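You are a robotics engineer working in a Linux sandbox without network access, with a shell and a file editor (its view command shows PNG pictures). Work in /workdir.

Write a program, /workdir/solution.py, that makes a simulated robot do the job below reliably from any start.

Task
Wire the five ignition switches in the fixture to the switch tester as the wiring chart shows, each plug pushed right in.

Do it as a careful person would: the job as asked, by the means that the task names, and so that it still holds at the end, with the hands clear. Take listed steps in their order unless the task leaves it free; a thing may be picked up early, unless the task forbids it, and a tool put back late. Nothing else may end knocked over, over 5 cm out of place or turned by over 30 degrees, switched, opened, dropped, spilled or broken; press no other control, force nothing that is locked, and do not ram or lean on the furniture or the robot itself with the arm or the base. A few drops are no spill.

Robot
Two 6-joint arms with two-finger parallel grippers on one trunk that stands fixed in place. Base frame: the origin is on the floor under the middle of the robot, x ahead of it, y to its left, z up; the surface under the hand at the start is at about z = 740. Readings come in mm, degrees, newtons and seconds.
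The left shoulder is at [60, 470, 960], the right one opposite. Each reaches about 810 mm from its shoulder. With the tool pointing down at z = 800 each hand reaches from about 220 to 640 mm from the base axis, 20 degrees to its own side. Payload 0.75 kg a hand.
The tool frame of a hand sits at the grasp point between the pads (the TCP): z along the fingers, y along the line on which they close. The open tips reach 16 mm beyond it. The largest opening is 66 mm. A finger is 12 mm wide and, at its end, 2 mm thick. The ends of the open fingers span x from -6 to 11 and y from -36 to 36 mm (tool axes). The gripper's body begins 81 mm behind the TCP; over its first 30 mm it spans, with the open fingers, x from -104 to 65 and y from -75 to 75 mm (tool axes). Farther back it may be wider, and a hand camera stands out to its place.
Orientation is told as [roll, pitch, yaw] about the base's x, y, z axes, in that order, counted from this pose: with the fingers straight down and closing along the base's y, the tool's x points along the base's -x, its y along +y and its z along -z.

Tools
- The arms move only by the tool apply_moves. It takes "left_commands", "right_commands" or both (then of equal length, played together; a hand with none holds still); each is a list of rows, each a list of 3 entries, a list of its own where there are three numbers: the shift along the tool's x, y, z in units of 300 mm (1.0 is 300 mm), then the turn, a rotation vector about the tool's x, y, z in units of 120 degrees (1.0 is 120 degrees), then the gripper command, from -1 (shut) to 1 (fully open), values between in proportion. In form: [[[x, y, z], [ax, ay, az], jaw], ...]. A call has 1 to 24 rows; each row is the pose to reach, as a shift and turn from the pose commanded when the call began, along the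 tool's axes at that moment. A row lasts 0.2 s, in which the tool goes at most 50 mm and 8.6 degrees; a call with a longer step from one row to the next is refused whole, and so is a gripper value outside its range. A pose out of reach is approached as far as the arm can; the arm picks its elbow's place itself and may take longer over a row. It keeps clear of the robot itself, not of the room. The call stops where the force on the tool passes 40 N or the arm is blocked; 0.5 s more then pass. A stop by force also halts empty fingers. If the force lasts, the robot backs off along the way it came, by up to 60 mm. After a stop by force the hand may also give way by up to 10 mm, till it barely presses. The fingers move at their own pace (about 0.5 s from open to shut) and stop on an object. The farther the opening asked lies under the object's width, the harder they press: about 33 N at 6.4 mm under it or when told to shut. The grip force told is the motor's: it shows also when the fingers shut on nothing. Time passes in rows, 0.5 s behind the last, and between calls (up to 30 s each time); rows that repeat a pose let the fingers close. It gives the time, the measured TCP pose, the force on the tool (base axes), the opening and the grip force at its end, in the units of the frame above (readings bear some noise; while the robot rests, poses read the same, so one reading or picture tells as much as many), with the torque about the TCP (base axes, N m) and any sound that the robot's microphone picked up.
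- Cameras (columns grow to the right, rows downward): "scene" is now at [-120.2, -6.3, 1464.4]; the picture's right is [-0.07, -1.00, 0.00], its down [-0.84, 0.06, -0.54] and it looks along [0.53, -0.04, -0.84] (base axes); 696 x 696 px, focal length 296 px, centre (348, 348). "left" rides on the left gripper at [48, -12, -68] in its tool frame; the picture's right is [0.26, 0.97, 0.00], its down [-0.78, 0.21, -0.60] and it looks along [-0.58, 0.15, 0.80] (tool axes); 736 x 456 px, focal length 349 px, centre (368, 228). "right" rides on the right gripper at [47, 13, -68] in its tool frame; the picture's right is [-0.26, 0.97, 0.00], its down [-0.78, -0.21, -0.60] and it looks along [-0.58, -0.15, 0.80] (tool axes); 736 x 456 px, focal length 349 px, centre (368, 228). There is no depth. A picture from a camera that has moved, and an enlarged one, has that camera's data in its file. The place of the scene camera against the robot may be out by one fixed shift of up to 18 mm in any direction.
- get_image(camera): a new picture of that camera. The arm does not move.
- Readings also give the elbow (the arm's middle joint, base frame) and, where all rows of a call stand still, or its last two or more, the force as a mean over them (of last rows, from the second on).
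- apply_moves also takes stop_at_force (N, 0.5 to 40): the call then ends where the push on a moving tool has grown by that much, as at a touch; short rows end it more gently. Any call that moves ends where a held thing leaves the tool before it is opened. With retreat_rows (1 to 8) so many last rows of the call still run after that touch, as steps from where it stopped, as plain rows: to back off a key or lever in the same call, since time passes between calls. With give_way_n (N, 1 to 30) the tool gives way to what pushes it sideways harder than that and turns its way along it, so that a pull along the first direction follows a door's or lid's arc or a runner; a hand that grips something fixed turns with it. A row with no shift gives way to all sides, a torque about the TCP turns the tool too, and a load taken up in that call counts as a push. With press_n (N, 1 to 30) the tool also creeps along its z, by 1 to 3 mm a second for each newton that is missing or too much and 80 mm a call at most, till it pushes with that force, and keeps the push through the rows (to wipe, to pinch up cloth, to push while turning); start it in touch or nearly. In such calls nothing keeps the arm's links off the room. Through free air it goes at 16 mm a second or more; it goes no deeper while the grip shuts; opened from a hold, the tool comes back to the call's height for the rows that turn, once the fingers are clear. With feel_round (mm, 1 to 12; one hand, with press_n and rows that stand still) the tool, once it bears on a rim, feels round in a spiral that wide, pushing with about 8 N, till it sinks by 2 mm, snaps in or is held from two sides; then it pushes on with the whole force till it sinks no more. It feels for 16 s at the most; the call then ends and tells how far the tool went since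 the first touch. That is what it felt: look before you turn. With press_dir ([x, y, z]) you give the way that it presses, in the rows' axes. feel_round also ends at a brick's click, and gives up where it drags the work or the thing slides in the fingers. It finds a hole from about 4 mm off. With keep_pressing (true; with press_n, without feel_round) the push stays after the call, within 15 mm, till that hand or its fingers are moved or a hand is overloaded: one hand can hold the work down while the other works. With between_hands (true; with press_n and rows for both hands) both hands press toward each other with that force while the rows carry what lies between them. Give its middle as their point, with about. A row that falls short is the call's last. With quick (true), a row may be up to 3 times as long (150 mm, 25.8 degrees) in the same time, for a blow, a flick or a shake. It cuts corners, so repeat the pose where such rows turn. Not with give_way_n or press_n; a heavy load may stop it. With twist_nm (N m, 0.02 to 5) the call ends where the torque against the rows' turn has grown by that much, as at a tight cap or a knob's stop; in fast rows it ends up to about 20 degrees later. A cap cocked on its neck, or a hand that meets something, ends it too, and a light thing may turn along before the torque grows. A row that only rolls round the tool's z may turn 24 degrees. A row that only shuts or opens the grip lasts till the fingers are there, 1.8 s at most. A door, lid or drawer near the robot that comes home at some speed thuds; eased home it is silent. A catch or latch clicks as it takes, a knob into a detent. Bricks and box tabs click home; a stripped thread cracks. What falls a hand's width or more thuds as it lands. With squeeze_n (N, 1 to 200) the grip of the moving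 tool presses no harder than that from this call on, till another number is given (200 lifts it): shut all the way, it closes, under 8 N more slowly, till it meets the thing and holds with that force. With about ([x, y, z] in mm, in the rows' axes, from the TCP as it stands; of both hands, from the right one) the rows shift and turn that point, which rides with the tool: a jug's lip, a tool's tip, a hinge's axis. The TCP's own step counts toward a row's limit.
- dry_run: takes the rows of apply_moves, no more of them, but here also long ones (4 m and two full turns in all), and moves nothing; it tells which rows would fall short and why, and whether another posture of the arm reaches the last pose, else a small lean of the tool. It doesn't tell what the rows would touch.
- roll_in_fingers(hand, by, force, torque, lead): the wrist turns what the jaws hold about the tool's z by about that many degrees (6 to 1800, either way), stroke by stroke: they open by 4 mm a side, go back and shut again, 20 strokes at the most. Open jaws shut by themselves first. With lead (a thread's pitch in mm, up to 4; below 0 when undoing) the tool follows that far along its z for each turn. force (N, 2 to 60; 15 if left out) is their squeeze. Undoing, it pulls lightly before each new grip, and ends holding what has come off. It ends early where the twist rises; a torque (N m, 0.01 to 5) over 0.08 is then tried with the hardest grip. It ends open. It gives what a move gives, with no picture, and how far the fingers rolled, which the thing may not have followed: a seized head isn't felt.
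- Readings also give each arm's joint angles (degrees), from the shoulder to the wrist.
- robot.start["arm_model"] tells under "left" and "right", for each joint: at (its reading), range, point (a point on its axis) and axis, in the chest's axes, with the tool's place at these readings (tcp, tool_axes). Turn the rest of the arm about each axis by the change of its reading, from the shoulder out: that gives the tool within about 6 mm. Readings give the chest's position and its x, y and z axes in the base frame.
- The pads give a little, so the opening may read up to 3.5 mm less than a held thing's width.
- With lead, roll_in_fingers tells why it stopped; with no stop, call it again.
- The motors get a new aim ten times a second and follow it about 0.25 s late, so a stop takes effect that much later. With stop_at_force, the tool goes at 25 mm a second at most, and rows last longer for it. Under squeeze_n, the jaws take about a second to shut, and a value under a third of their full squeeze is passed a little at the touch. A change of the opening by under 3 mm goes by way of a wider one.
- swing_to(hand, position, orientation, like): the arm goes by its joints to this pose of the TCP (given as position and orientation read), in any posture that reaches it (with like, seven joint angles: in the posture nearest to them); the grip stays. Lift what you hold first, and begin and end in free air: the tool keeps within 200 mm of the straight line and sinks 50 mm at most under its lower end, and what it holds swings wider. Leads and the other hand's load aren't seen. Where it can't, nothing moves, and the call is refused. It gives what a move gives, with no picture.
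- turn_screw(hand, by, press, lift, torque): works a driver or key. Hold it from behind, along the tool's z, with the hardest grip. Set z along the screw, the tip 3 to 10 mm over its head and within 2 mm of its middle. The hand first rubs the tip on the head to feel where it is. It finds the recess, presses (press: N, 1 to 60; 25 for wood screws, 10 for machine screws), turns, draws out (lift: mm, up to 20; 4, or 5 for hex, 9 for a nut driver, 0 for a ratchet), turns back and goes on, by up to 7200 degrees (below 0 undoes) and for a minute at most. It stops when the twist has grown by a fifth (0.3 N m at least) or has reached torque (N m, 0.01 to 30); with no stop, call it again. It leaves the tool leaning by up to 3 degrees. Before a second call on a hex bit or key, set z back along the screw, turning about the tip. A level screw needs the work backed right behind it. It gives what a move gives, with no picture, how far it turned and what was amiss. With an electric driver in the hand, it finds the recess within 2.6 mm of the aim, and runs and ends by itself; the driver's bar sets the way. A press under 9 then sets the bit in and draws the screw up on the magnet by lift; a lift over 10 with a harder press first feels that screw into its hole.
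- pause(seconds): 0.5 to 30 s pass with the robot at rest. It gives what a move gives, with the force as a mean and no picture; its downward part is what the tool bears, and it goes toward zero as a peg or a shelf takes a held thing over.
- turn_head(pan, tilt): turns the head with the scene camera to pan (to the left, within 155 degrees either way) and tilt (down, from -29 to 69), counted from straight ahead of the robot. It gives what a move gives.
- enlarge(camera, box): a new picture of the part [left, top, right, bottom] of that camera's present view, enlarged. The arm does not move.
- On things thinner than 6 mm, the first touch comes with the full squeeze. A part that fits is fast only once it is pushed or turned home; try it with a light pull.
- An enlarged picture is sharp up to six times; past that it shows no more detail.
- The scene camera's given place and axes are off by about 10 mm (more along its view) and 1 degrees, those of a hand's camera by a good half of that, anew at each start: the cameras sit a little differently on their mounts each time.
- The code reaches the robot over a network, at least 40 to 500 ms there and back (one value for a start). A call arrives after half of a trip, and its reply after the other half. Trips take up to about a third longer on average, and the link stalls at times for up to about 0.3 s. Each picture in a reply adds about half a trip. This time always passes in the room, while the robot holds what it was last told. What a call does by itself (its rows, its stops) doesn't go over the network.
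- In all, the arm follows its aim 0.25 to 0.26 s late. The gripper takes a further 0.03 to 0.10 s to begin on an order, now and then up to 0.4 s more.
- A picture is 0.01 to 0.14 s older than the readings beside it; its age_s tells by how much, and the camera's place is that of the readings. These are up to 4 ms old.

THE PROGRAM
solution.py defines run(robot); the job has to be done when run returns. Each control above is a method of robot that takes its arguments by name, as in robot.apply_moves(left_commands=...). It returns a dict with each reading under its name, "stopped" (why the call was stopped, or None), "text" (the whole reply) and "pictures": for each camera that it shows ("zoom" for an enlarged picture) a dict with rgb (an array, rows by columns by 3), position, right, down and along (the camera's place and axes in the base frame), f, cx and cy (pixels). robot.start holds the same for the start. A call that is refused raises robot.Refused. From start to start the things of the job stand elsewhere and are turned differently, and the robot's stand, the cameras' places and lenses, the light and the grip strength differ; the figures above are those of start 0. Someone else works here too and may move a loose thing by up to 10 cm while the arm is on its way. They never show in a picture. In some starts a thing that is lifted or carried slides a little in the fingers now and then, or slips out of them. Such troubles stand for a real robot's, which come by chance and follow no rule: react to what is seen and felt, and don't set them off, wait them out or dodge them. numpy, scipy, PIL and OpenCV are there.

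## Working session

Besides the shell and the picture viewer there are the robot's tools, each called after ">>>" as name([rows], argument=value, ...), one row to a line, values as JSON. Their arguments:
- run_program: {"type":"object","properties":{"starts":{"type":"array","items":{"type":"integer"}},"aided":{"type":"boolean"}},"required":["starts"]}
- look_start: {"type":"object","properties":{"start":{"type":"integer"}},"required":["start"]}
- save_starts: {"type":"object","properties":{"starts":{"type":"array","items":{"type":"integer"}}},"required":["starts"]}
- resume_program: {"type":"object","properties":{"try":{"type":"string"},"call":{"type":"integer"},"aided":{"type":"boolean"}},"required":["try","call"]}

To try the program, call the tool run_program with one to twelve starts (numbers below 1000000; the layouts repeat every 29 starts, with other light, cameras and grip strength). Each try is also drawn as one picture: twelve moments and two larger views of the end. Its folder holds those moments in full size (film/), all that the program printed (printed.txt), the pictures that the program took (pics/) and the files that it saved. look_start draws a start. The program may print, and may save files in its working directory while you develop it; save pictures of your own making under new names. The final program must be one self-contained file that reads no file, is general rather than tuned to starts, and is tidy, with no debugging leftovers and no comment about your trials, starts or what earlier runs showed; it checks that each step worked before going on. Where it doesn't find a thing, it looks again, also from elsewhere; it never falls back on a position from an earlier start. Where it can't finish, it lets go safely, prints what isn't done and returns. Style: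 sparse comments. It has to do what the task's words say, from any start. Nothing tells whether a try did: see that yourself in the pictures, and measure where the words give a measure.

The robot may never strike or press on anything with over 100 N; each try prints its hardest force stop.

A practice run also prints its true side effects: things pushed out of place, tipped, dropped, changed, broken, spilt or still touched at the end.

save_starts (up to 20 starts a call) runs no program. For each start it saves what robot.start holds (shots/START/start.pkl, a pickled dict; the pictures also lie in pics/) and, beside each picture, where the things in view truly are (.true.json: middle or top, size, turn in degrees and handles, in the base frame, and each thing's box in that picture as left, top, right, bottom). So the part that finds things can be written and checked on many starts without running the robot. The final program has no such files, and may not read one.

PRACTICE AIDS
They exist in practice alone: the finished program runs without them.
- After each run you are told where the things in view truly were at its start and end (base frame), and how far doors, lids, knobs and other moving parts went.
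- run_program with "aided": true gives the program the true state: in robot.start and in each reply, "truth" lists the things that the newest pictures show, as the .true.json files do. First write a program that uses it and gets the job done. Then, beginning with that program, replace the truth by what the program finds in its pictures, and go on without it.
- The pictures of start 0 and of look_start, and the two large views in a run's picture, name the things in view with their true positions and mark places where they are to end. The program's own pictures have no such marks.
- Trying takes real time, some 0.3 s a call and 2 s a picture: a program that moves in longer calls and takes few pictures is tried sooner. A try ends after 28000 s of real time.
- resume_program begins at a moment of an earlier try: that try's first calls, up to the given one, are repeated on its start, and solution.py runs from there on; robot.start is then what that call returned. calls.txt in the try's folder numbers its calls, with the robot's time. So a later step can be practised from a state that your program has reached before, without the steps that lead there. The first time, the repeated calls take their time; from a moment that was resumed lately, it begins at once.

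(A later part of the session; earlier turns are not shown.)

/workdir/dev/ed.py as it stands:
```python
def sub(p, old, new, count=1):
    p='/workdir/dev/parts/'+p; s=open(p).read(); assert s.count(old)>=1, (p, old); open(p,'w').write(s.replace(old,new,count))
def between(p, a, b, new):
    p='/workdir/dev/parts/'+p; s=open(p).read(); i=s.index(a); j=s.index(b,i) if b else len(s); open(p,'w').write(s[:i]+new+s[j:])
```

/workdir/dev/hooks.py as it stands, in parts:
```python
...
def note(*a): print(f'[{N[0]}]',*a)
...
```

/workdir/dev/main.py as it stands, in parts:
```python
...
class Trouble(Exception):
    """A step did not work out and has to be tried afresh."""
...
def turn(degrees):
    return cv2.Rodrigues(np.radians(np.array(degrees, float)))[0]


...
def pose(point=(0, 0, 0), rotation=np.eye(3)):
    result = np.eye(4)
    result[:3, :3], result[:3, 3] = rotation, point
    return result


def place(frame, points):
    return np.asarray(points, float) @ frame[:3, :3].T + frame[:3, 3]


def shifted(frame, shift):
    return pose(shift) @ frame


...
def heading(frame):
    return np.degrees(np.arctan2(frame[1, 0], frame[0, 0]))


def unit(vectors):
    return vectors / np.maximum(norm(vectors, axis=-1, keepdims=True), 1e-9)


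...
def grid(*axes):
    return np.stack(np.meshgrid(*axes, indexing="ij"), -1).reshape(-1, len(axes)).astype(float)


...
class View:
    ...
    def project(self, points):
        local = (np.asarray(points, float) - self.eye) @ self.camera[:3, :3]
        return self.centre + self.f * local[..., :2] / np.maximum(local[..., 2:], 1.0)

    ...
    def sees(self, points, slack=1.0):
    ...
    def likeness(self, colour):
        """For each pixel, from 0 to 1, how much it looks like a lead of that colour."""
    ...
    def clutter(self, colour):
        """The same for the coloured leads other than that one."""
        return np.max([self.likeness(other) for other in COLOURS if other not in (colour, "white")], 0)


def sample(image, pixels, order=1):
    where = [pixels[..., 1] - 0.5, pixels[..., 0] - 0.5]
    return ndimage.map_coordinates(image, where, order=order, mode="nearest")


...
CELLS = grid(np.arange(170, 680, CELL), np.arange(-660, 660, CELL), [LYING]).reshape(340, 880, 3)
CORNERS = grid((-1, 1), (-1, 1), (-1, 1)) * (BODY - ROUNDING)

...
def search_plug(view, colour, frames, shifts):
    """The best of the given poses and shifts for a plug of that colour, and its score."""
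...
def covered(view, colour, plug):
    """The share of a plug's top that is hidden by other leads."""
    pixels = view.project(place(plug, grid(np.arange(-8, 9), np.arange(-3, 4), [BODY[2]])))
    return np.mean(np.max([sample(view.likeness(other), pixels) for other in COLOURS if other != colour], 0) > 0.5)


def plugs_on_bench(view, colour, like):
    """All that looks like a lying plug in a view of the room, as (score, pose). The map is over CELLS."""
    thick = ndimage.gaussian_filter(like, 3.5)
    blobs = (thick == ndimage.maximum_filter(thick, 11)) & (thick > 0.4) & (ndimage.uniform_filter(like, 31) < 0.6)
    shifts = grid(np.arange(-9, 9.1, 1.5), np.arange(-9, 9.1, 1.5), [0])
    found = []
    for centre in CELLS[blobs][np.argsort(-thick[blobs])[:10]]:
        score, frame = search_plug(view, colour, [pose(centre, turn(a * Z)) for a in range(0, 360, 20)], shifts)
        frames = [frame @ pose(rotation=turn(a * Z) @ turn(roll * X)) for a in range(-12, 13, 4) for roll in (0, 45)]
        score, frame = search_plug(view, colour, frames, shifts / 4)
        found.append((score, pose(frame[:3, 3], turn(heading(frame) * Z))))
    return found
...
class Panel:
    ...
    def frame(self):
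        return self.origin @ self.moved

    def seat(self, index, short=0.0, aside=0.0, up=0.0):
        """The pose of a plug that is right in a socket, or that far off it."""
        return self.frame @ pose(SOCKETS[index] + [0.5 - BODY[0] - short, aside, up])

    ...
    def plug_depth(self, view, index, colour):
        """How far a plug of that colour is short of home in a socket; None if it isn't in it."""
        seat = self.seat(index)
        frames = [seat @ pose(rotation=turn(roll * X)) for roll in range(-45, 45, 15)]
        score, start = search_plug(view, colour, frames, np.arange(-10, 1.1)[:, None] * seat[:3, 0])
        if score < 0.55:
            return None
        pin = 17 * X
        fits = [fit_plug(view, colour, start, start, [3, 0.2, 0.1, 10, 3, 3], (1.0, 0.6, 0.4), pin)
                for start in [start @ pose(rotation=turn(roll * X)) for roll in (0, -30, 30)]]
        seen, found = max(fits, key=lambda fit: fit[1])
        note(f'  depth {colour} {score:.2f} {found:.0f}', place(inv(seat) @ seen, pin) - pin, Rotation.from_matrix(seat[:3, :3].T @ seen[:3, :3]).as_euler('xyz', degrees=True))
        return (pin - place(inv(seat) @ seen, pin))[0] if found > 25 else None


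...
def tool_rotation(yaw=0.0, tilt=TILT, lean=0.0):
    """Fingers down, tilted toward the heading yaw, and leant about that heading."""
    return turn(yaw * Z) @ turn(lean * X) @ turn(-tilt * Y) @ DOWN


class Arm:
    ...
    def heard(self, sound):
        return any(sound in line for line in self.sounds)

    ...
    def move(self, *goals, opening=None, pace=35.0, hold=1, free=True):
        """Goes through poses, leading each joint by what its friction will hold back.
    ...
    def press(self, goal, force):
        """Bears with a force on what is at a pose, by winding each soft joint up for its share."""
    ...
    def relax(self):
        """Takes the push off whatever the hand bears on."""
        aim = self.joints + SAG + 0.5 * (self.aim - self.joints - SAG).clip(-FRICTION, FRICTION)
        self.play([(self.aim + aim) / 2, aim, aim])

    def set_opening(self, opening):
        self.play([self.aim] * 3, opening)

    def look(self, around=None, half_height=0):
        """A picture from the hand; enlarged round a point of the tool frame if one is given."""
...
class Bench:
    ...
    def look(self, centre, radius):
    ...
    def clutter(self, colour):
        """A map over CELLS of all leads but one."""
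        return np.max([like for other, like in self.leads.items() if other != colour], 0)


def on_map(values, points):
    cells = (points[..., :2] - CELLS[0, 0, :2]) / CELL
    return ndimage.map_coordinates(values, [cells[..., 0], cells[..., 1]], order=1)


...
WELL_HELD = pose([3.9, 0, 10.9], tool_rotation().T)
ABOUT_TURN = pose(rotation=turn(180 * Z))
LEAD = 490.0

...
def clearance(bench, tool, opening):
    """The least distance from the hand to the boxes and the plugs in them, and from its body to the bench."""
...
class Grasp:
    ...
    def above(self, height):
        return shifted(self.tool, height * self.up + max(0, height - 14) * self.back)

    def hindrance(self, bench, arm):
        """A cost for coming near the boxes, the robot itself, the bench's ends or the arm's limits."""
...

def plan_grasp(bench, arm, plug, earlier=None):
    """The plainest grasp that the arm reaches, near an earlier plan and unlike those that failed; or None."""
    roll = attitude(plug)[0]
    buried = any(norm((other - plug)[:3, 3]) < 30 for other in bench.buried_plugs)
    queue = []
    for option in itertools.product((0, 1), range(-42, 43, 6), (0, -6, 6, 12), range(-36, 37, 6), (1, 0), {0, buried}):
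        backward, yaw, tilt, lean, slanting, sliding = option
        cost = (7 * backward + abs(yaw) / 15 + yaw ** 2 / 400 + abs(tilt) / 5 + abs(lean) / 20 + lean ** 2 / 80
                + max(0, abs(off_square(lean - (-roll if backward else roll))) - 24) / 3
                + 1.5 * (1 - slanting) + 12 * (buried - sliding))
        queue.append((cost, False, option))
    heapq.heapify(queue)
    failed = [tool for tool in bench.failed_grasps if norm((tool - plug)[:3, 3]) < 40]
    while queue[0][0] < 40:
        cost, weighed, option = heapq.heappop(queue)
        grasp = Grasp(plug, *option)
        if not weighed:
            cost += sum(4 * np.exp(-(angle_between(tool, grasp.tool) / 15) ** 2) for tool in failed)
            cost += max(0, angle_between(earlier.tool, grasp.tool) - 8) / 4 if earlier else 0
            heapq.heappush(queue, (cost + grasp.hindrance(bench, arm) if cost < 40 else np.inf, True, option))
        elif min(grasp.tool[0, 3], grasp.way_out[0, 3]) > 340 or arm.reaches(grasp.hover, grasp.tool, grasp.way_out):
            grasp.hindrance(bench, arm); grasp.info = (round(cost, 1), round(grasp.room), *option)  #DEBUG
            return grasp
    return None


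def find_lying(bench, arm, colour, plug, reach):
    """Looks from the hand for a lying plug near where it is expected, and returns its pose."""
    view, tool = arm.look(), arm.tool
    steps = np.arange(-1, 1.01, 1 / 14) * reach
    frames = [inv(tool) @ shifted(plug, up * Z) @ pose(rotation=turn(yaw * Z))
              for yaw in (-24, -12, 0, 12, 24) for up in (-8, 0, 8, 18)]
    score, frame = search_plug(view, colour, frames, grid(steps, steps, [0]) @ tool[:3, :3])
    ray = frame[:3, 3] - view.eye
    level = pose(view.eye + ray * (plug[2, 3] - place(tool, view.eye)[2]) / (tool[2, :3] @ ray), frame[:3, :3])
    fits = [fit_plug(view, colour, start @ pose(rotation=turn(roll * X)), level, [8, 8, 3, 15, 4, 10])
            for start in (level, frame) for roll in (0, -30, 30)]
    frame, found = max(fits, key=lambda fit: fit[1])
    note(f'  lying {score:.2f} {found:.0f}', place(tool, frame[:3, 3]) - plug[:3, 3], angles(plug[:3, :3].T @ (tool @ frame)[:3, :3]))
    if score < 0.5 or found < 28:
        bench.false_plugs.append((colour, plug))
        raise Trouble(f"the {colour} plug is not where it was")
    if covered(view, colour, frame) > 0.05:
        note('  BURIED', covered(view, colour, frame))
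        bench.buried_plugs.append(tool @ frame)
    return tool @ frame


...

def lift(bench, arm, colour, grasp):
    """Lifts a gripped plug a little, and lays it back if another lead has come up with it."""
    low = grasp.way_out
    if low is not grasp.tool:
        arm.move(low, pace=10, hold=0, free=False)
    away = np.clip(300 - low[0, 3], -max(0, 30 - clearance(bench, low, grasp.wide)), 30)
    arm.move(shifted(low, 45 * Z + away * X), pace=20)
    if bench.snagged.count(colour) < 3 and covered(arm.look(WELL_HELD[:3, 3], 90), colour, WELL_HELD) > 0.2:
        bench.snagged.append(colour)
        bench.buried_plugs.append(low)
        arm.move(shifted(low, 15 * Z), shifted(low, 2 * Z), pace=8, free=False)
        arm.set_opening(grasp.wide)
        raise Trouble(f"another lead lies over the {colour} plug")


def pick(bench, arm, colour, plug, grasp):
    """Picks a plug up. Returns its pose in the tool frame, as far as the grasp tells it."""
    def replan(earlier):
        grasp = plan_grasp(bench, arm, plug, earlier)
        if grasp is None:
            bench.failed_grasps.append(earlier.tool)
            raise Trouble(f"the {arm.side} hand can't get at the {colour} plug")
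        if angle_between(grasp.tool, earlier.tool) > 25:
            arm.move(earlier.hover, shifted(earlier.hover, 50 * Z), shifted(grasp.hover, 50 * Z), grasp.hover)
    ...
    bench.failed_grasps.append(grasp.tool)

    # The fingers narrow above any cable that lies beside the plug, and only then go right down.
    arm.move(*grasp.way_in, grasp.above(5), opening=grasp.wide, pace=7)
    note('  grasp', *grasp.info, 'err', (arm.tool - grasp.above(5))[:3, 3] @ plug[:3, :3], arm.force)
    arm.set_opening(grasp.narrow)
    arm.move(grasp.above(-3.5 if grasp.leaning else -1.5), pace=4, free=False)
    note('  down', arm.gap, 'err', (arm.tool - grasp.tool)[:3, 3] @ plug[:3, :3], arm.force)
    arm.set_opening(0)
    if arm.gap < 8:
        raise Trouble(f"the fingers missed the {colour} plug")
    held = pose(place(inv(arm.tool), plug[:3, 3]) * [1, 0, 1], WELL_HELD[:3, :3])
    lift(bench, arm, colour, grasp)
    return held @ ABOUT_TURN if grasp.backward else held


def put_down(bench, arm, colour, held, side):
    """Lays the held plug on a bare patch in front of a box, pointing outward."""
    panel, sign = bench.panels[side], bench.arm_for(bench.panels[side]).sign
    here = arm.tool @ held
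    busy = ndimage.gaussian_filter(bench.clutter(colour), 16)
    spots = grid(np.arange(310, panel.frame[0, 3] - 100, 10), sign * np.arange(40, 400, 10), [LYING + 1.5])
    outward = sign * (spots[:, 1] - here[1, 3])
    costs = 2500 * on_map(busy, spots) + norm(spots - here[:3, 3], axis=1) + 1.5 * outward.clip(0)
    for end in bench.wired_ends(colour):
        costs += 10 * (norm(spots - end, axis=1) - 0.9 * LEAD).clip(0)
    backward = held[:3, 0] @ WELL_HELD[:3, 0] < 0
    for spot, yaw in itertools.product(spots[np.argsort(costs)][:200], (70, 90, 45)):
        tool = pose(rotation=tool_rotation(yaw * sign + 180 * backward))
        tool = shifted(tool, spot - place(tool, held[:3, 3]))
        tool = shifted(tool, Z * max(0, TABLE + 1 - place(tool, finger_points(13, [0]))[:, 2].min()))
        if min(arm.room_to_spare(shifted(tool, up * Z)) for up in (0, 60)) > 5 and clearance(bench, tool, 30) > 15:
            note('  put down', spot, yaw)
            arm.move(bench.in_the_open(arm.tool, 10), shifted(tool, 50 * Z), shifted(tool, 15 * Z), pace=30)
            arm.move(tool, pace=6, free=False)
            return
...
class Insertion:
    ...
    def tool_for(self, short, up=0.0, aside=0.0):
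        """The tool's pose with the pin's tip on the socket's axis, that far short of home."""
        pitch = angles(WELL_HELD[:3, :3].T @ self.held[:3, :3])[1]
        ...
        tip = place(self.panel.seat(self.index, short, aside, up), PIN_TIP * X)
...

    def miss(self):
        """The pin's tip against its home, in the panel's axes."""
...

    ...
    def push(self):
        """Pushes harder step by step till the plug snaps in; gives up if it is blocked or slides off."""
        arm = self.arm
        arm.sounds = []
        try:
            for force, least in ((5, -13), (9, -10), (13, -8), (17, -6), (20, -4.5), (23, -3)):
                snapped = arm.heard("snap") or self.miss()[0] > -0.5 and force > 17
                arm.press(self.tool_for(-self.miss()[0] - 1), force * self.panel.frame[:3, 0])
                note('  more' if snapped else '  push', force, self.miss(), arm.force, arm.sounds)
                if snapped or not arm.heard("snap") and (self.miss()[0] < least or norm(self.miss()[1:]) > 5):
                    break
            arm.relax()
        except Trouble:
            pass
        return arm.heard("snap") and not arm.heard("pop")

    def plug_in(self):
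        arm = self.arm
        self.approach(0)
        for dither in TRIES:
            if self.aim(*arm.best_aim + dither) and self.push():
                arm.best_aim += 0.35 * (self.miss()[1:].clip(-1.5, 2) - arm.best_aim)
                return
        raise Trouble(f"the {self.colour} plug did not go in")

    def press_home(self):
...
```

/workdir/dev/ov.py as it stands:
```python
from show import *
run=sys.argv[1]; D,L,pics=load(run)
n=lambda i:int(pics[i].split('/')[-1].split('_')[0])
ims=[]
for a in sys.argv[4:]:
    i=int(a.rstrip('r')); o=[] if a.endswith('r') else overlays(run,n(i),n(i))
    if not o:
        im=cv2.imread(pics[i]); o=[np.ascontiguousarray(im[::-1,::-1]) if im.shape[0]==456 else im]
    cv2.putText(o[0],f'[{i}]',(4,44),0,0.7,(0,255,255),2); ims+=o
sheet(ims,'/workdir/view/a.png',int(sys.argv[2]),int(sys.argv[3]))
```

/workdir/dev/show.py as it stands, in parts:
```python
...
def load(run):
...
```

```bash
cd /workdir/dev && python3 - <<'EOF'
import pickle,numpy as np
rows=[r for r in pickle.load(open('hk3.pkl','rb')) if r[0]=='lying']
for r in sorted(rows,key=lambda r:r[4][0]-r[5][0])[:22]: print(*r[1:4],np.round(r[4:],2).tolist())
EOF
grep -E "^\[(16[0-9]|17[0-9]|18[0-6])\]" ../runs/021_start124/log.txt | grep -vE "depth|face|aim|push" | cut -c1-120; grep -E "^\[(10[0-9])\]" ../runs/019_start40/log.txt | grep -vE "depth|face|aim|push" | cut -c1-120; python3 ov.py 019_start40 4 480 99r 101 102 105r 107 108
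```

```text
021_start124 167 white [[0.03, 0.92], [1.0, 0.93]]
021_start95 195 white [[0.11, 0.47], [1.0, 1.0]]
021_start124 168 white [[0.15, 0.9], [1.0, 0.77]]
019_start40 101 white [[0.34, 0.87], [1.0, 1.0]]
021_start95 194 white [[0.39, 1.0], [1.0, 1.0]]
019_start40 102 white [[0.5, 0.9], [1.0, 1.0]]
021_start32 130 white [[0.75, 0.5], [0.84, 1.0]]
017_start8 252 blue [[1.0, 1.0], [1.0, 1.0]]
019_start31 75 yellow [[1.0, 1.0], [1.0, 1.0]]
019_start37 91 blue [[1.0, 0.98], [1.0, 1.0]]
019_start37 104 blue [[0.5, 1.0], [0.5, 1.0]]
019_start37 134 yellow [[1.0, 1.0], [1.0, 0.88]]
019_start37 135 yellow [[1.0, 1.0], [1.0, 1.0]]
020_start59 76 yellow [[1.0, 1.0], [1.0, 1.0]]
021_start124 75 blue [[0.0, 0.01], [0.0, 1.0]]
021_start50 53 red [[1.0, 1.0], [1.0, 1.0]]
021_start66 174 yellow [[1.0, 1.0], [1.0, 0.8]]
021_start124 95 blue [[0.5, 0.5], [0.5, 1.0]]
016_start3 72 white [[1.0, 1.0], [1.0, 1.0]]
019_start26 121 white [[1.0, 0.85], [0.95, 1.0]]
021_start66 151 yellow [[0.51, 1.0], [0.42, 1.0]]
021_start50 60 red [[1.0, 1.0], [0.91, 1.0]]
[162]   missing {'red': 0, 'yellow': 0, 'green': 0, 'blue': 0, 'white': 1}
[166]   weak white 0.82 [ 213.5 -370.5  746.4]
[166] white 1 [ 213.5 -370.5  746.4] 92
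[166]   dry right hand would fall short: row 1, 2, 3 (row 1: the arm would meet the robot's body; short by 20.0 mm and 8
[166]   dry right hand would fall short: row 2, 3 (row 2: the arm would meet the robot's body; short by 71.0 mm and 1.0 
[166]   dry right hand would fall short: row 1, 2, 3 (row 1: the arm would meet the robot's body; short by 10.0 mm and 4
[166]   dry right hand would fall short: row 2, 3 (row 2: the arm would meet the robot's body; short by 54.0 mm and 0.0 
[166]   dry right hand would fall short: row 1, 2, 3 (row 1: the arm would meet the robot's body; short by 28.0 mm and 1
[166]   dry right hand would fall short: row 1, 2, 3 (row 1: the arm would meet the robot's body; short by 13.0 mm and 5
[166]   dry right hand would fall short: row 2, 3 (row 2: the arm would meet the robot's body; short by 71.0 mm and 0.0 
[166]   dry right hand would fall short: row 2, 3 (row 2: the arm would meet the robot's body; short by 46.0 mm and 0.0 
[166]   dry right hand would fall short: row 1, 2, 3 (row 1: the arm would meet the robot's body; short by 34.0 mm and 1
[166]   dry right hand would fall short: row 1, 2, 3 (row 1: the arm would meet the robot's body; short by 39.0 mm and 1
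[166]   dry right hand would fall short: row 1, 2, 3 (row 1: the arm would meet the robot's body; short by 27.0 mm and 1
[166]   dry right hand would fall short: row 2, 3 (row 2: the arm would meet the robot's body; short by 25.0 mm and 0.0 
[166]   dry right hand would fall short: row 1, 2, 3 (row 1: the arm would meet the robot's body; short by 22.0 mm and 9
[166]   dry right hand would fall short: row 2, 3 (row 2: the arm would meet the robot's body; short by 61.0 mm and 0.0 
[166]   dry right hand would fall short: row 2, 3 (row 2: the arm would meet the robot's body; short by 34.0 mm and 0.0 
[166]   dry right hand would fall short: row 1, 2, 3 (row 1: the arm would meet the robot's body; short by 13.0 mm and 5
[166]   dry right hand would fall short: row 1, 2, 3 (row 1: the arm would meet the robot's body; short by 19.0 mm and 7
[166]   dry right hand would fall short: row 2, 3 (row 2: the arm would meet the robot's body; short by 38.0 mm and 0.0 
[166]   dry right hand would fall short: row 2, 3 (row 2: the arm would meet the robot's body; short by 54.0 mm and 0.0 
[166]   dry right hand would fall short: row 2, 3 (row 2: the arm would meet the robot's body; short by 67.0 mm and 0.0 
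[166]   dry right hand would fall short: row 1, 2, 3 (row 1: the arm would meet the robot's body; short by 17.0 mm and 8
[166]   dry right hand would fall short: row 1, 2, 3 (row 1: the arm would meet the robot's body; short by 26.0 mm and 9
[166]   dry right hand would fall short: row 1, 2, 3 (row 1: the arm would meet the robot's body; short by 36.0 mm and 1
[166]   dry right hand would fall short: row 2, 3 (row 2: the arm would meet the robot's body; short by 70.0 mm and 0.0 
[166]   dry right hand would fall short: row 2, 3 (row 2: the arm would meet the robot's body; short by 19.0 mm and 0.0 
[166]   dry right hand would fall short: row 1, 2, 3 (row 1: the arm would meet the robot's body; short by 5.0 mm and 2.
[166]   dry right hand would fall short: row 2, 3 (row 2: the arm would meet the robot's body; short by 44.0 mm and 0.0 
[166]   dry right hand would fall short: row 1, 2, 3 (row 1: the arm would meet the robot's body; short by 32.0 mm and 1
[166]   dry right hand would fall short: row 1, 2, 3 (row 1: the arm would meet the robot's body; short by 10.0 mm and 4
[166]   dry right hand would fall short: row 1, 2, 3 (row 1: the arm would meet the robot's body; short by 29.0 mm and 1
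[166]   dry right hand would fall short: row 2, 3 (row 2: the arm would meet the robot's body; short by 50.0 mm and 0.0 
[166]   dry right hand would fall short: row 1, 2, 3 (row 1: the arm would meet the robot's body; short by 22.0 mm and 8
[166]   dry right hand would fall short: row 2, 3 (row 2: the arm would meet the robot's body; short by 54.0 mm and 0.0 
[166]   dry right hand would fall short: row 1, 2, 3 (row 1: the arm would meet the robot's body; short by 8.0 mm and 3.
[166]   dry right hand would fall short: row 2, 3 (row 2: the arm would meet the robot's body; short by 62.0 mm and 0.0 
[166]   dry right hand would fall short: row 1, 2, 3 (row 1: the arm would meet the robot's body; short by 33.0 mm and 1
[166]   dry right hand would fall short: row 1, 2, 3 (row 1: the arm would meet the robot's body; short by 15.0 mm and 6
[166]   dry right hand would fall short: row 2, 3 (row 2: the arm would meet the robot's body; short by 57.0 mm and 0.0 
[166]   dry right hand would fall short: row 1, 2, 3 (row 1: the arm would meet the robot's body; short by 38.0 mm and 1
[166]   dry right hand would fall short: row 2, 3 (row 2: the arm would meet the robot's body; short by 24.0 mm and 0.0 
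[166]   dry right hand would fall short: row 1, 2, 3 (row 1: the arm would meet the robot's body; short by 36.0 mm and 1
[166]   dry right hand would fall short: row 2, 3 (row 2: the arm would meet the robot's body; short by 28.0 mm and 0.0 
[166]   dry right hand would fall short: row 1, 2, 3 (row 1: the arm would meet the robot's body; short by 21.0 mm and 7
[166]   dry right hand would fall short: row 1, 2, 3 (row 1: the arm would meet the robot's body; short by 33.0 mm and 1
[166]   dry right hand would fall short: row 1, 2, 3 (row 1: the arm would meet the robot's body; short by 16.0 mm and 6
[166]   dry right hand would fall short: row 2, 3 (row 2: the arm would meet the robot's body; short by 8.0 mm and 0.0 d
[166]   dry right hand would fall short: row 1, 2, 3 (row 1: the arm would meet the robot's body; short by 26.0 mm and 9
[166]   dry right hand would fall short: row 1, 2, 3 (row 1: the arm would meet the robot's body; short by 28.0 mm and 1
[166]   dry right hand would fall short: row 1, 2, 3 (row 1: the arm would meet the robot's body; short by 37.0 mm and 1
[166]   dry right hand would fall short: row 1, 2, 3 (row 1: the arm would meet the robot's body; short by 10.0 mm and 4
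[166]   dry right hand would fall short: row 2, 3 (row 2: the arm would meet the robot's body; short by 46.0 mm and 0.0 
[166]   dry right hand would fall short: row 1, 2, 3 (row 1: the arm would meet the robot's body; short by 29.0 mm and 1
[166]   dry right hand would fall short: row 2, 3 (row 2: the arm would meet the robot's body; short by 71.0 mm and 1.0 
[166]   dry right hand would fall short: row 1, 2, 3 (row 1: the arm would meet the robot's body; short by 46.0 mm and 1
[166]   dry right hand would fall short: row 2, 3 (row 2: the arm would meet the robot's body; short by 25.0 mm and 0.0 
[166]   dry right hand would fall short: row 1, 2, 3 (row 1: the arm would meet the robot's body; short by 15.0 mm and 6
[166]   dry right hand would fall short: row 1, 2, 3 (row 1: the arm would meet the robot's body; short by 40.0 mm and 1
[166]   dry right hand would fall short: row 2, 3 (row 2: the arm would meet the robot's body; short by 49.0 mm and 0.0 
[166]   dry right hand would fall short: row 2, 3 (row 2: the arm would meet the robot's body; short by 34.0 mm and 0.0 
[166]   dry right hand would fall short: row 2, 3 (row 2: the arm would meet the robot's body; short by 36.0 mm and 0.0 
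[166]   dry right hand would fall short: row 1, 2, 3 (row 1: the arm would meet the robot's body; short by 47.0 mm and 1
[166]   dry right hand would fall short: row 1, 2, 3 (row 1: the arm would meet the robot's body; short by 25.0 mm and 9
[166]   dry right hand would fall short: row 2, 3 (row 2: the arm would meet the robot's body; short by 55.0 mm and 0.0 
[166]   dry right hand would fall short: row 2, 3 (row 2: the arm would meet the robot's body; short by 69.0 mm and 0.0 
[166]   dry right hand would fall short: row 2, 3 (row 2: the arm would meet the robot's body; short by 16.0 mm and 0.0 
[166]   dry right hand would fall short: row 2, 3 (row 2: the arm would meet the robot's body; short by 18.0 mm and 0.0 
[166]   dry right hand would fall short: row 2, 3 (row 2: the arm would meet the robot's body; short by 27.0 mm and 0.0 
[166]   dry right hand would fall short: row 2, 3 (row 2: the arm would meet the robot's body; short by 43.0 mm and 0.0 
[166]   dry right hand would fall short: row 1, 2, 3 (row 1: the arm would meet the robot's body; short by 26.0 mm and 1
[166]   dry right hand would fall short: row 1, 2, 3 (row 1: the arm would meet the robot's body; short by 45.0 mm and 1
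[166]   dry right hand would fall short: row 2, 3 (row 2: the arm would meet the robot's body; short by 56.0 mm and 0.0 
[166]   dry right hand would fall short: row 2, 3 (row 2: the arm would meet the robot's body; short by 27.0 mm and 0.0 
[166]   dry right hand would fall short: row 2, 3 (row 2: the arm would meet the robot's body; short by 13.0 mm and 0.0 
[166]   dry right hand would fall short: row 1, 2, 3 (row 1: the arm would meet the robot's body; short by 31.0 mm and 1
[166]   dry right hand would fall short: row 1, 2, 3 (row 1: the arm would meet the robot's body; short by 11.0 mm and 5
[166]   dry right hand would fall short: row 1, 2, 3 (row 1: the arm would meet the robot's body; short by 37.0 mm and 1
[166]   dry right hand would fall short: row 1, 2, 3 (row 1: the arm would meet the robot's body; short by 24.0 mm and 1
[166]   dry right hand would fall short: row 2, 3 (row 2: the arm would meet the robot's body; short by 56.0 mm and 0.0 
[166]   dry right hand would fall short: row 2, 3 (row 2: the arm would meet the robot's body; short by 44.0 mm and 0.0 
[166]   dry right hand would fall short: row 2, 3 (row 2: the arm would meet the robot's body; short by 25.0 mm and 0.0 
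[166]   dry right hand would fall short: row 1, 2, 3 (row 1: the arm would meet the robot's body; short by 8.0 mm and 4.
[166]   dry right hand would fall short: row 2, 3 (row 2: the arm would meet the robot's body; short by 27.0 mm and 0.0 
[166]   dry right hand would fall short: row 1, 2, 3 (row 1: the arm would meet the robot's body; short by 35.0 mm and 1
[166]   dry right hand would fall short: row 1, 2, 3 (row 1: the arm would meet the robot's body; short by 35.0 mm and 1
[166]   dry right hand would fall short: row 2, 3 (row 2: the arm would meet the robot's body; short by 4.0 mm and 0.0 d
[166]   dry right hand would fall short: row 2, 3 (row 2: the arm would meet the robot's body; short by 36.0 mm and 0.0 
[166]   dry right hand would fall short: row 1, 2, 3 (row 1: the arm would meet the robot's body; short by 19.0 mm and 8
[166]   dry right hand would fall short: row 1, 2, 3 (row 1: the arm would meet the robot's body; short by 19.0 mm and 7
[166]   dry right hand would fall short: row 2, 3 (row 2: the arm would meet the robot's body; short by 40.0 mm and 0.0 
[166]   dry right hand would fall short: row 2, 3 (row 2: the arm would meet the robot's body; short by 6.0 mm and 0.0 d
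[166]   dry right hand would fall short: row 1, 2, 3 (row 1: the arm would meet the robot's body; short by 19.0 mm and 6
[166]   dry right hand would fall short: row 2, 3 (row 2: the arm would meet the robot's body; short by 6.0 mm and 0.0 d
[166]   dry right hand would fall short: row 2, 3 (row 2: the arm would meet the robot's body; short by 64.0 mm and 0.0 
[166]   dry right hand would fall short: row 1, 2, 3 (row 1: the arm would meet the robot's body; short by 42.0 mm and 1
[166]   dry right hand would fall short: row 1, 2, 3 (row 1: the arm would meet the robot's body; short by 8.0 mm and 3.
[166]   dry right hand would fall short: row 1, 2, 3 (row 1: the arm would meet the robot's body; short by 35.0 mm and 1
[166]   dry right hand would fall short: row 2, 3 (row 2: the arm would meet the robot's body; short by 38.0 mm and 0.0 
[166]   dry right hand would fall short: row 1, 2, 3 (row 1: the arm would meet the robot's body; short by 17.0 mm and 8
[166]   dry right hand would fall short: row 1, 2, 3 (row 1: the arm would meet the robot's body; short by 30.0 mm and 1
[166]   dry right hand would fall short: row 1, 2, 3 (row 1: the arm would meet the robot's body; short by 31.0 mm and 1
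[166]   dry right hand would fall short: row 2, 3 (row 2: the arm would meet the robot's body; short by 24.0 mm and 0.0 
[166]   dry right hand would fall short: row 1, 2, 3 (row 1: the arm would meet the robot's body; short by 25.0 mm and 9
[166]   dry right hand would fall short: row 2, 3 (row 2: the arm would meet the robot's body; short by 7.0 mm and 0.0 d
[166]   dry right hand would fall short: row 2, 3 (row 2: the arm would meet the robot's body; short by 13.0 mm and 0.0 
[166]   dry right hand would fall short: row 1, 2, 3 (row 1: the arm would meet the robot's body; short by 19.0 mm and 8
[166]   dry right hand would fall short: row 1, 2, 3 (row 1: the arm would meet the robot's body; short by 5.0 mm and 2.
[166]   dry right hand would fall short: row 1, 2, 3 (row 1: the arm would meet the robot's body; short by 9.0 mm and 4.
[166]   dry right hand would fall short: row 1, 2, 3 (row 1: the arm would meet the robot's body; short by 34.0 mm and 1
[166]   dry right hand would fall short: row 2, 3 (row 2: the arm would meet the robot's body; short by 22.0 mm and 0.0 
[166]   dry right hand would fall short: row 2, 3 (row 2: the arm would meet the robot's body; short by 22.0 mm and 0.0 
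[167]   lying 0.70 62 [2.3 1.7 1.4] [ 1.9 -0.5 -1.9]
[167]   dry right hand would fall short: row 2, 3 (row 2: the arm would meet the robot's body; short by 5.0 mm and 0.0 d
[167]   dry right hand would fall short: row 2, 3 (row 2: the arm would meet the robot's body; short by 14.0 mm and 0.0 
[168]   lying 0.72 64 [-0.5  0.  -0.8] [-0.5 -0.  -0. ]
[168]   dry right hand would fall short: row 2, 3 (row 2: the arm would meet the robot's body; short by 15.0 mm and 0.0 
[168]   dry right hand would fall short: row 2, 3 (row 2: the arm would meet the robot's body; short by 14.0 mm and 0.0 
[168]   dry right hand would fall short: row 2, 3 (row 2: the arm would meet the robot's body; short by 6.0 mm and 0.0 d
[168]   dry right hand would fall short: row 2, 3 (row 2: the arm would meet the robot's body; short by 7.0 mm and 0.0 d
[168]   dry right hand would fall short: row 2, 3 (row 2: the arm would meet the robot's body; short by 17.0 mm and 0.0 
[168]   grasp 15.9 32 1 -18 0 -18 1 0 err [ 0.5 -1.2  0.3] [ 2.3 -0.1  2.5]
[168]   down 20.8 err [-0.1  0.4 -1.2] [ 2.5 -0.4 11.5]
[169]   because the white plug has to be picked up anew
[169] TROUBLE the white plug has to be picked up anew
[171] PRESS [('green', 1)]
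[172]   sight True [-36.1  -4.2  67.5] -> [-35.8  -3.9  67.6]
[173]   sight True [-3.2 -1.3 21.6] -> [-3.1 -1.6 21.9]
[174]   held 54 [ 0.4 -0.  -0.5] [ 0.9 -0.5 -0.3] gap 12.0
[174]   more 20 [ 0.2 -0.4 -0.2] [-24.8  -1.6   4.7] []
[178] white 1 [ 249.1 -378.4  746.4] -84
[178]   dry right hand would fall short: row 2, 3 (row 2: the arm would meet the robot's body; short by 22.0 mm and 0.0 
[178]   dry right hand would fall short: row 2, 3 (row 2: the arm would meet the robot's body; short by 25.0 mm and 0.0 
[178]   dry right hand would fall short: row 2, 3 (row 2: the arm would meet the robot's body; short by 33.0 mm and 0.0 
[178]   dry right hand would fall short: row 2, 3 (row 2: the arm would meet the robot's body; short by 7.0 mm and 0.0 d
[179]   lying 0.86 71 [-0.1  1.9  1. ] [ 1.6  1.7 -2.7]
[179]   dry right hand would fall short: row 2, 3 (row 2: the arm would meet the robot's body; short by 21.0 mm and 0.0 
[179]   dry right hand would fall short: row 2, 3 (row 2: the arm would meet the robot's body; short by 15.0 mm and 0.0 
[180]   lying 0.94 72 [-0.3  0.1 -0.2] [-1.3 -0.6  0.3]
[180]   dry right hand would fall short: row 2, 3 (row 2: the arm would meet the robot's body; short by 23.0 mm and 0.0 
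[180]   dry right hand would fall short: row 2, 3 (row 2: the arm would meet the robot's body; short by 18.0 mm and 0.0 
[180]   grasp 3.4 36 0 0 0 -12 1 0 err [-0.4 -0.2 -0.2] [1.4 0.8 1.9]
[180]   down 15.3 err [-0.6 -0.1 -1.4] [ 1.   0.2 14.1]
[182]   held 40 [ 4.4 -0.2 -0.8] [-0.9 -7.6  0.5] gap 12.0
[183]   sight False [-36.8  -2.1  66.4] -> [-36.8  -2.1  66.4]
[184]   sight True [-55.8  23.5  87.9] -> [-55.7  23.5  88. ]
[185]   held 53 [ 2.8 -0.   0.5] [-0.9 -3.6 -0.7] gap 12.0
[186]   sight True [-22.5  -2.8  -2.2] -> [-22.   -2.9  -2.2]
[186]   enter [-9.   0.4 -3.9] [-8.7 -4.6  4.3]
[100]   weak white 0.83 [ 271.6 -333.   746.4]
[100] white 1 [ 271.6 -333.   746.4] 108
[101]   lying 0.72 52 [-0.4  0.4  0.5] [-4.1 -3.  -0.9]
[102]   lying 0.77 56 [0.  0.9 1.2] [ 1.4 -1.2 -0.3]
[102]   grasp 8.2 44 1 -6 0 -6 1 err [-0.9  0.6 -1. ] [-0.1 -1.5  2.4]
[102]   down 16.8 err [-0.5 -0.9 -0.8] [-0.6  0.6  6.8]
[102]   because the white plug has to be picked up anew
[102]   put down [ 310.  -110.   747.9] 90
[102] TROUBLE the white plug has to be picked up anew
[106] white 1 [ 328.2 -180.   746.4] 4
[107]   lying 0.96 78 [-1.   1.8  1.6] [0.6 1.1 1.5]
[108]   lying 0.99 76 [ 0.1 -0.1  0.4] [-0.2 -0.1  0. ]
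[108]   grasp 1.8 40 0 0 0 0 0 err [-0.3 -2.6 -2.1] [-1.2 -2.7  2.3]
[108]   down 14.3 err [ 0.8 -1.4 -0.6] [-4.  -5.4 10.6]
[109]   held 42 [ 0.5  0.2 -0. ] [ 0.1 -0.1  0.1] gap 11.9
```

View /workdir/view/a.png

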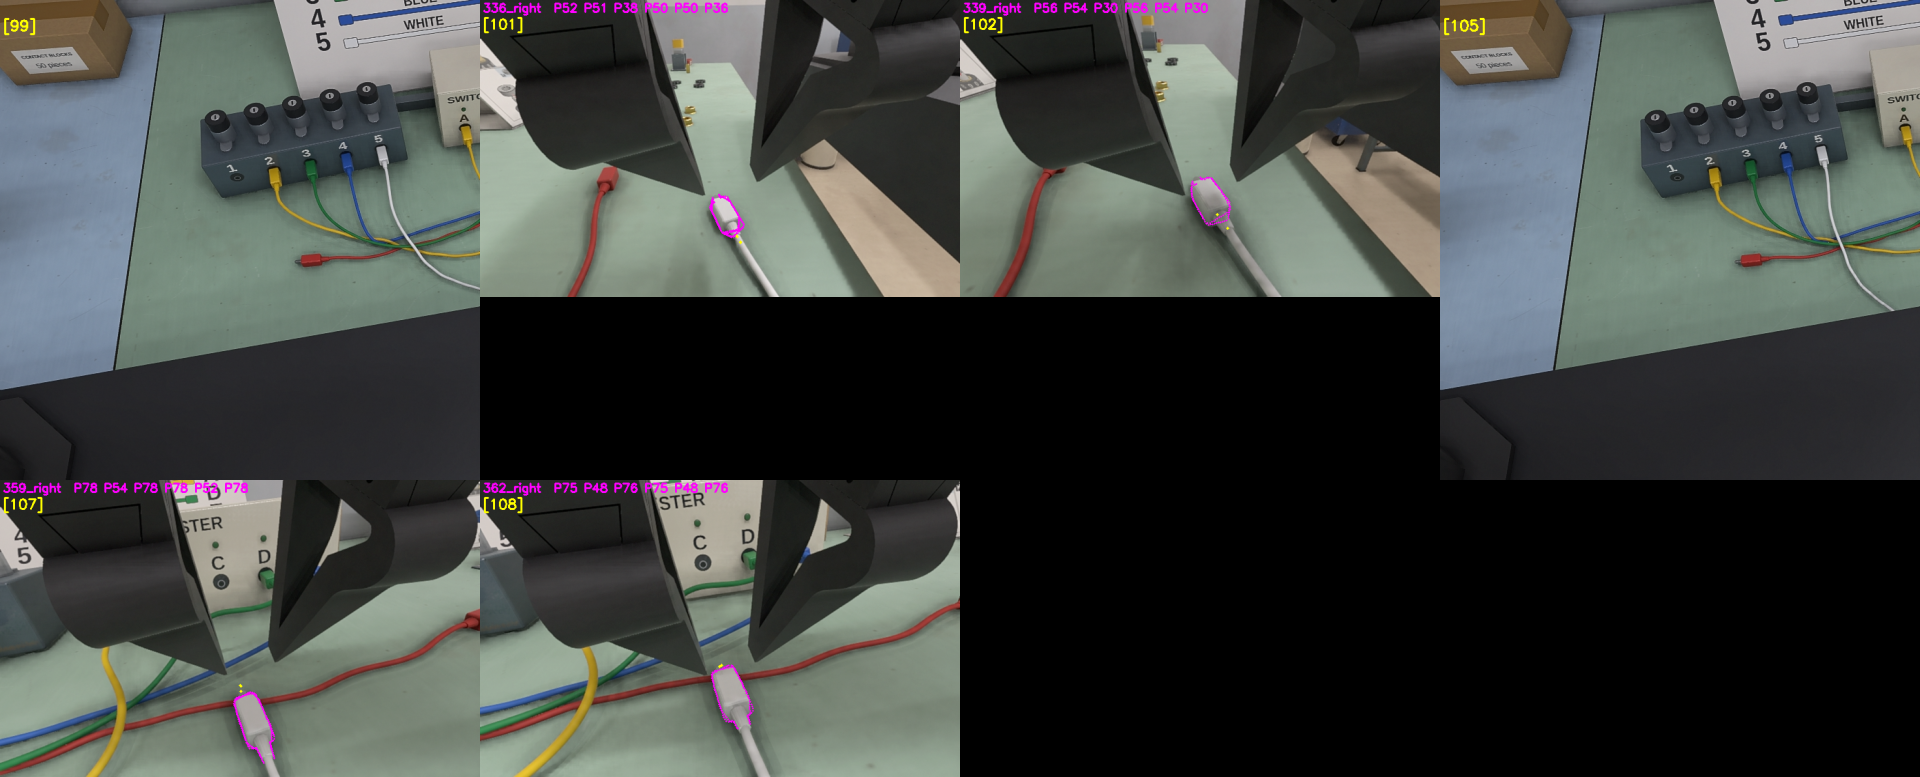

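```bash
cd /workdir/dev && cp -r parts parts_021 && python3 - <<'EOF'
from ed import *
sub('c_plug.py', '''def plugs_on_bench(view, colour, like):''', '''def cable_at_tail(view, colour, plug):
    """From 0 to 1, how plainly a cable is seen to leave a plug's sleeve."""
    fan = place(plug, np.arange(-38, -28, 3)[:, None, None] * grid([1], np.linspace(-0.25, 0.25, 13), (0, 0.08, 0.16)))
    like = sample(np.maximum(view.likeness(colour), 0.5 * view.clutter(colour)), view.project(fan))
    return (like * view.sees(fan)).max(1).mean()


def right_way_round(view, colour, plug):
    """A pin can look like a sleeve, so the cable decides which end is which."""
    turned = plug @ ABOUT_TURN
    if cable_at_tail(view, colour, turned) > cable_at_tail(view, colour, plug) + 0.3: note('  FLIP', colour, plug[:3, 3])
    return turned if cable_at_tail(view, colour, turned) > cable_at_tail(view, colour, plug) + 0.3 else plug


def plugs_on_bench(view, colour, like):''')
sub('c_plug.py', '''        found.append((score, pose(frame[:3, 3], turn(heading(frame) * Z))))''',
 '''        found.append((score, right_way_round(view, colour, pose(frame[:3, 3], turn(heading(frame) * Z)))))''')
sub('c_plug.py', '''CORNERS = ''', '''ABOUT_TURN = pose(rotation=turn(180 * Z))
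CORNERS = ''')
sub('g_grasp.py', '''ABOUT_TURN = pose(rotation=turn(180 * Z))
''', '')
sub('g_grasp.py', '''        bench.buried_plugs.append(tool @ frame)
    return tool @ frame''', '''        bench.buried_plugs.append(tool @ frame)
    return tool @ right_way_round(view, colour, frame)''')
between('g_grasp.py', 'def lift(bench', 'def pick(bench', '''def lift(bench, arm, colour, grasp):
    """Lifts a gripped plug a little and returns a view of it; lays it back if another lead has come up with it."""
    low = grasp.way_out
    if low is not grasp.tool:
        arm.move(low, pace=10, hold=0, free=False)
    away = np.clip(300 - low[0, 3], -max(0, 30 - clearance(bench, low, grasp.wide)), 30)
    arm.move(shifted(low, 45 * Z + away * X), pace=20)
    view = arm.look()
    note(f'  lifted cover {covered(view, colour, WELL_HELD):.2f} tail {cable_at_tail(view, colour, WELL_HELD):.2f}')
    if bench.snagged.count(colour) < 4 and covered(view, colour, WELL_HELD) > 0.2:
        bench.snagged.append(colour)
        bench.buried_plugs.append(low)
        arm.move(shifted(low, 15 * Z), shifted(low, 2 * Z), pace=8, free=False)
        arm.set_opening(grasp.wide)
        raise Trouble(f"another lead lies over the {colour} plug")
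    return view


''')
sub('g_grasp.py', '''    arm.set_opening(0)
    if arm.gap < 8:
        raise Trouble(f"the fingers missed''', '''    if arm.force[2] > 18:
        arm.relax()
    arm.set_opening(0)
    if arm.gap < 8:
        raise Trouble(f"the fingers missed''')
sub('g_grasp.py', '''    lift(bench, arm, colour, grasp)
    return held @ ABOUT_TURN if grasp.backward else held
''', '''    view = lift(bench, arm, colour, grasp)
    return held @ ABOUT_TURN if grasp.backward or cable_at_tail(view, colour, WELL_HELD) < 0.3 else held
''')
sub('g_grasp.py', '''    for spot, yaw in itertools.product(spots[np.argsort(costs)][:200], (70, 90, 45)):
        tool = pose(rotation=tool_rotation(yaw * sign + 180 * backward))
''', '''    spots = spots[np.argsort(costs)][:200]
    for spot, yaw in itertools.chain(itertools.product(spots, np.array([70, 90, 45]) * sign + 180 * backward),
                                     itertools.product(spots, [heading(arm.tool @ WELL_HELD)])):
        tool = pose(rotation=tool_rotation(yaw))
''')
sub('g_grasp.py', '''def plan_grasp(bench, arm, plug, earlier=None):''', '''def plan_grasp(bench, arm, plug, earlier=None, limit=40):''')
sub('g_grasp.py', '''    while queue[0][0] < 40:''', '''    while queue[0][0] < limit:''')
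sub('g_grasp.py', '''grasp.hindrance(bench, arm) if cost < 40 else np.inf''', '''grasp.hindrance(bench, arm) if cost < limit else np.inf''')
s=open('parts/g_grasp.py').read().rstrip('\n')+'''


def free_stretches(bench, colour, plug):
    """Yields poses along a lead, from a plug onward, where its cable lies straight and apart from others."""
    like = bench.leads[colour]
    cells = CELLS[(ndimage.gaussian_filter(like, 1) > 0.6) & (ndimage.maximum_filter(bench.clutter(colour), 17) < 0.4)]
    distances = norm(cells - plug[:3, 3], axis=1)
    line, last = np.arange(-15, 16)[:, None] * X, 35
    for distance, cell in zip(np.sort(distances), cells[np.argsort(distances)]):
        if last + 15 < distance < 280:
            frames = [pose(cell, turn(yaw * Z)) for yaw in range(-90, 90, 6)]
            scores = [on_map(like, place(frame, line)).mean() for frame in frames]
            if max(scores) > 0.75:
                last = distance
                yield frames[np.argmax(scores)]


def draw_out(bench, colour, plug):
    """Pulls a plug that no hand can get at toward the open, by its cable."""
    if search_plug(bench.look(plug[:3, 3], 200), colour, [plug], grid(*[(-2, 0, 2)] * 2, [0]))[0] < 0.75:
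        return
    for stretch, arm in itertools.product(free_stretches(bench, colour, plug), bench.arms):
        grasp = plan_grasp(bench, arm, stretch, limit=12)
        if grasp:
            break
    else:
        return
    bench.failed_grasps.append(grasp.tool)
    arm.move(shifted(grasp.hover, 80 * Z), grasp.hover, opening=grasp.wide, pace=45)
    arm.move(grasp.above(30), *grasp.way_in, pace=10)
    for height in range(4, -9, -2):
        arm.move(grasp.above(height), pace=4, free=False)
        note('  TUG down', height, arm.force, (arm.tool - grasp.tool)[:3, 3])
        if arm.force[2] > 10:
            break
    arm.set_opening(0)
    goal = stretch[:3, 3] + 50 * unit((stretch - plug)[:3, 3])
    goal[0] += np.clip(340 - goal[0], -80, 80)
    note('  TUG', arm.side, stretch[:3, 3], heading(stretch), *grasp.info, 'gap', arm.gap, 'to', goal)
    arm.move(shifted(grasp.tool, 8 * Z), shifted(grasp.tool, goal - stretch[:3, 3] + 12 * Z), pace=15, free=False)
'''
open('parts/g_grasp.py','w').write(s)
sub('h_job.py', '''        bench.false_plugs.append((colour, plug))
        raise Trouble(f"neither''', '''        bench.false_plugs.append((colour, plug))
        draw_out(bench, colour, plug)
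        raise Trouble(f"neither''')
between('h_job.py', '''            for force, least in ((5, -13)''', '''            arm.relax()
        except Trouble:''', '''            for force, least in ((5, -13), (9, -10), (13, -8), (17, -6), (20, np.inf), (23, np.inf)):
                snapped = arm.heard("snap")
                arm.press(self.tool_for(-self.miss()[0] - 1), force * self.panel.frame[:3, 0])
                note('  more' if snapped else '  push', force, self.miss(), arm.force, arm.sounds)
                depth, *aside = self.miss()
                if snapped or depth > 1.5 or not arm.heard("snap") and (depth < least or norm(aside) > 5):
                    break
''')
sub('h_job.py', '''                return
        raise Trouble(f"the {self.colour} plug did not go in")''', '''                return
            if self.miss()[0] > -1.5:
                raise Trouble(f"the box gave way before the {self.colour} plug")
        raise Trouble(f"the {self.colour} plug did not go in")''')
sub('d_panel.py', '''        seat = self.seat(index)
        frames = [seat @ pose(rotation=turn(roll * X)) for roll in range(-45, 45, 15)]
''', '''        seat, pin = self.seat(index), 17 * X
        frames = [seat @ pose(pin, turn(yaw * Z) @ turn(roll * X)) @ pose(-pin)
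                  for yaw in (0, -4, 4, -8, 8) for roll in range(-45, 45, 15)]
''')
sub('d_panel.py', '''        pin = 17 * X
        fits''', '''        fits''')
EOF
sh build.sh; python3 -c "import main"; cat final.py; grep -n "def note" -A6 main.py hooks.py | head -20
```

```text
"""main.py -> final.txt without debug lines; reports unused names."""
import re,ast,sys
out=[l for l in open('/workdir/dev/main.py') if not (re.match(r'\s*(if .*: )?note\(',l) or '#DEBUG' in l)]
s=re.sub(r'\n{4,}','\n\n\n',''.join(out)).rstrip('\n')+'\n'
t=ast.parse(s); open('/workdir/dev/final_solution.py','w').write(s)
loads={n.id for n in ast.walk(t) if isinstance(n,ast.Name) and isinstance(n.ctx,ast.Load)}|{n.attr for n in ast.walk(t) if isinstance(n,ast.Attribute) and isinstance(n.ctx,ast.Load)}
import builtins
stores={n.id for n in ast.walk(t) if isinstance(n,ast.Name) and isinstance(n.ctx,ast.Store)}|{n.name for n in ast.walk(t) if isinstance(n,(ast.FunctionDef,ast.ClassDef))}|{a.arg for n in ast.walk(t) if isinstance(n,ast.arguments) for a in n.args+[x for x in (n.vararg,n.kwarg) if x]}|{(a.asname or a.name) for n in ast.walk(t) if isinstance(n,(ast.Import,ast.ImportFrom)) for a in n.names}|{n.name for n in ast.walk(t) if isinstance(n,ast.ExceptHandler) and n.name}
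attrs={n.attr for n in ast.walk(t) if isinstance(n,ast.Attribute) and isinstance(n.ctx,ast.Store)}
print('undefined',{n.id for n in ast.walk(t) if isinstance(n,ast.Name) and isinstance(n.ctx,ast.Load)}-stores-set(dir(builtins)))
print('unused',(stores|attrs)-loads-{'_','run','__init__'})
for f in ast.walk(t):
    if isinstance(f,ast.FunctionDef):
        st={n.id for n in ast.walk(f) if isinstance(n,ast.Name) and isinstance(n.ctx,ast.Store)}|{a.arg for a in f.args.args}; ld={n.id for n in ast.walk(f) if isinstance(n,ast.Name) and isinstance(n.ctx,ast.Load)}
        if st-ld-{'_','self'}: print(' in',f.name,st-ld-{'_','self'})
print(len(s.splitlines()),'lines; long:',[i+1 for i,l in enumerate(s.splitlines()) if len(l)>120])
hooks.py:41:def note(*a): print(f'[{N[0]}]',*a)
hooks.py-42-M.note=note
```

```bash
cd /workdir/dev; sed -n 1,40p hooks.py | cut -c1-200
```

```text
import sys,pickle,time,numpy as np
import main as M
LOG=[]; N=[2]; T=[0.]
def slim(v):
    if isinstance(v,M.View): return dict(view=v.tag,camera=v.camera.copy(),tint=v.tint,gap=v.gap,held=v.held,f=v.f,c=v.centre)
    if isinstance(v,M.Panel): return dict(panel={k:(x.copy() if isinstance(x,(set,dict)) else x) for k,x in v.__dict__.items() if k!='labels'})
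    if callable(v) or (isinstance(v,np.ndarray) and v.size>5000): return None
    return v
def wrap(owner,name):
    f=getattr(owner,name)
    def g(*a,**k):
        args=[slim(x) for x in a]; r=f(*a,**k); LOG.append((name,args,{n:slim(x) for n,x in k.items()},r,T[0])); return r
    setattr(owner,name,g)
oi=M.View.__init__
def init(self,picture,*a,**k): oi(self,picture,*a,**k); self.tag=picture.get('tag')
M.View.__init__=init
for n in ('fit_plug','plugs_on_bench','read_chart','find_rings','find_fingers'): wrap(M,n)
wrap(M.Panel,'fit')
op=M.Arm.play
def play(self,aims,*a,**k):
    try: op(self,aims,*a,**k)
    finally: LOG.append(('play',[self.side],{},dict(aim=np.array(aims[-1]),joints=self.joints.copy(),force=self.force,tool=self.tool,gap=self.gap,J=self.forward(self.joints)[1]),T[0]))
M.Arm.play=play
class Spy:
    def __init__(s,r): s.r=r; s.start=r.start; s.Refused=r.Refused; s.n=0; s.last=r.start
    def __getattr__(s,name):
        f=getattr(s.r,name)
        def g(**k):
            r=f(**k); s.n+=1; s.last=r; T[0]=r.get('time',T[0])
            for p in r.get('pictures',{}).values(): N[0]+=1; p['tag']=N[0]
            LOG.append(('call',name,k,{a:b for a,b in r.items() if a!='pictures'},s.n))
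            if 'time' in r:
                extra=[l for l in r['text'].split('\n') if not any(l.startswith(x) for x in ('time','left_','right_','chest','head')) and 'joints allow' not in l and 'stops so far' not in l and 'heard
                if extra or r['stopped']: print('   !! call',s.n,'t',r['time'],r['stopped'],extra)
            return r
        return g
def save():
    pickle.dump(LOG,open('log.pkl','wb'))
np.set_printoptions(precision=1,suppress=True,linewidth=200)
```

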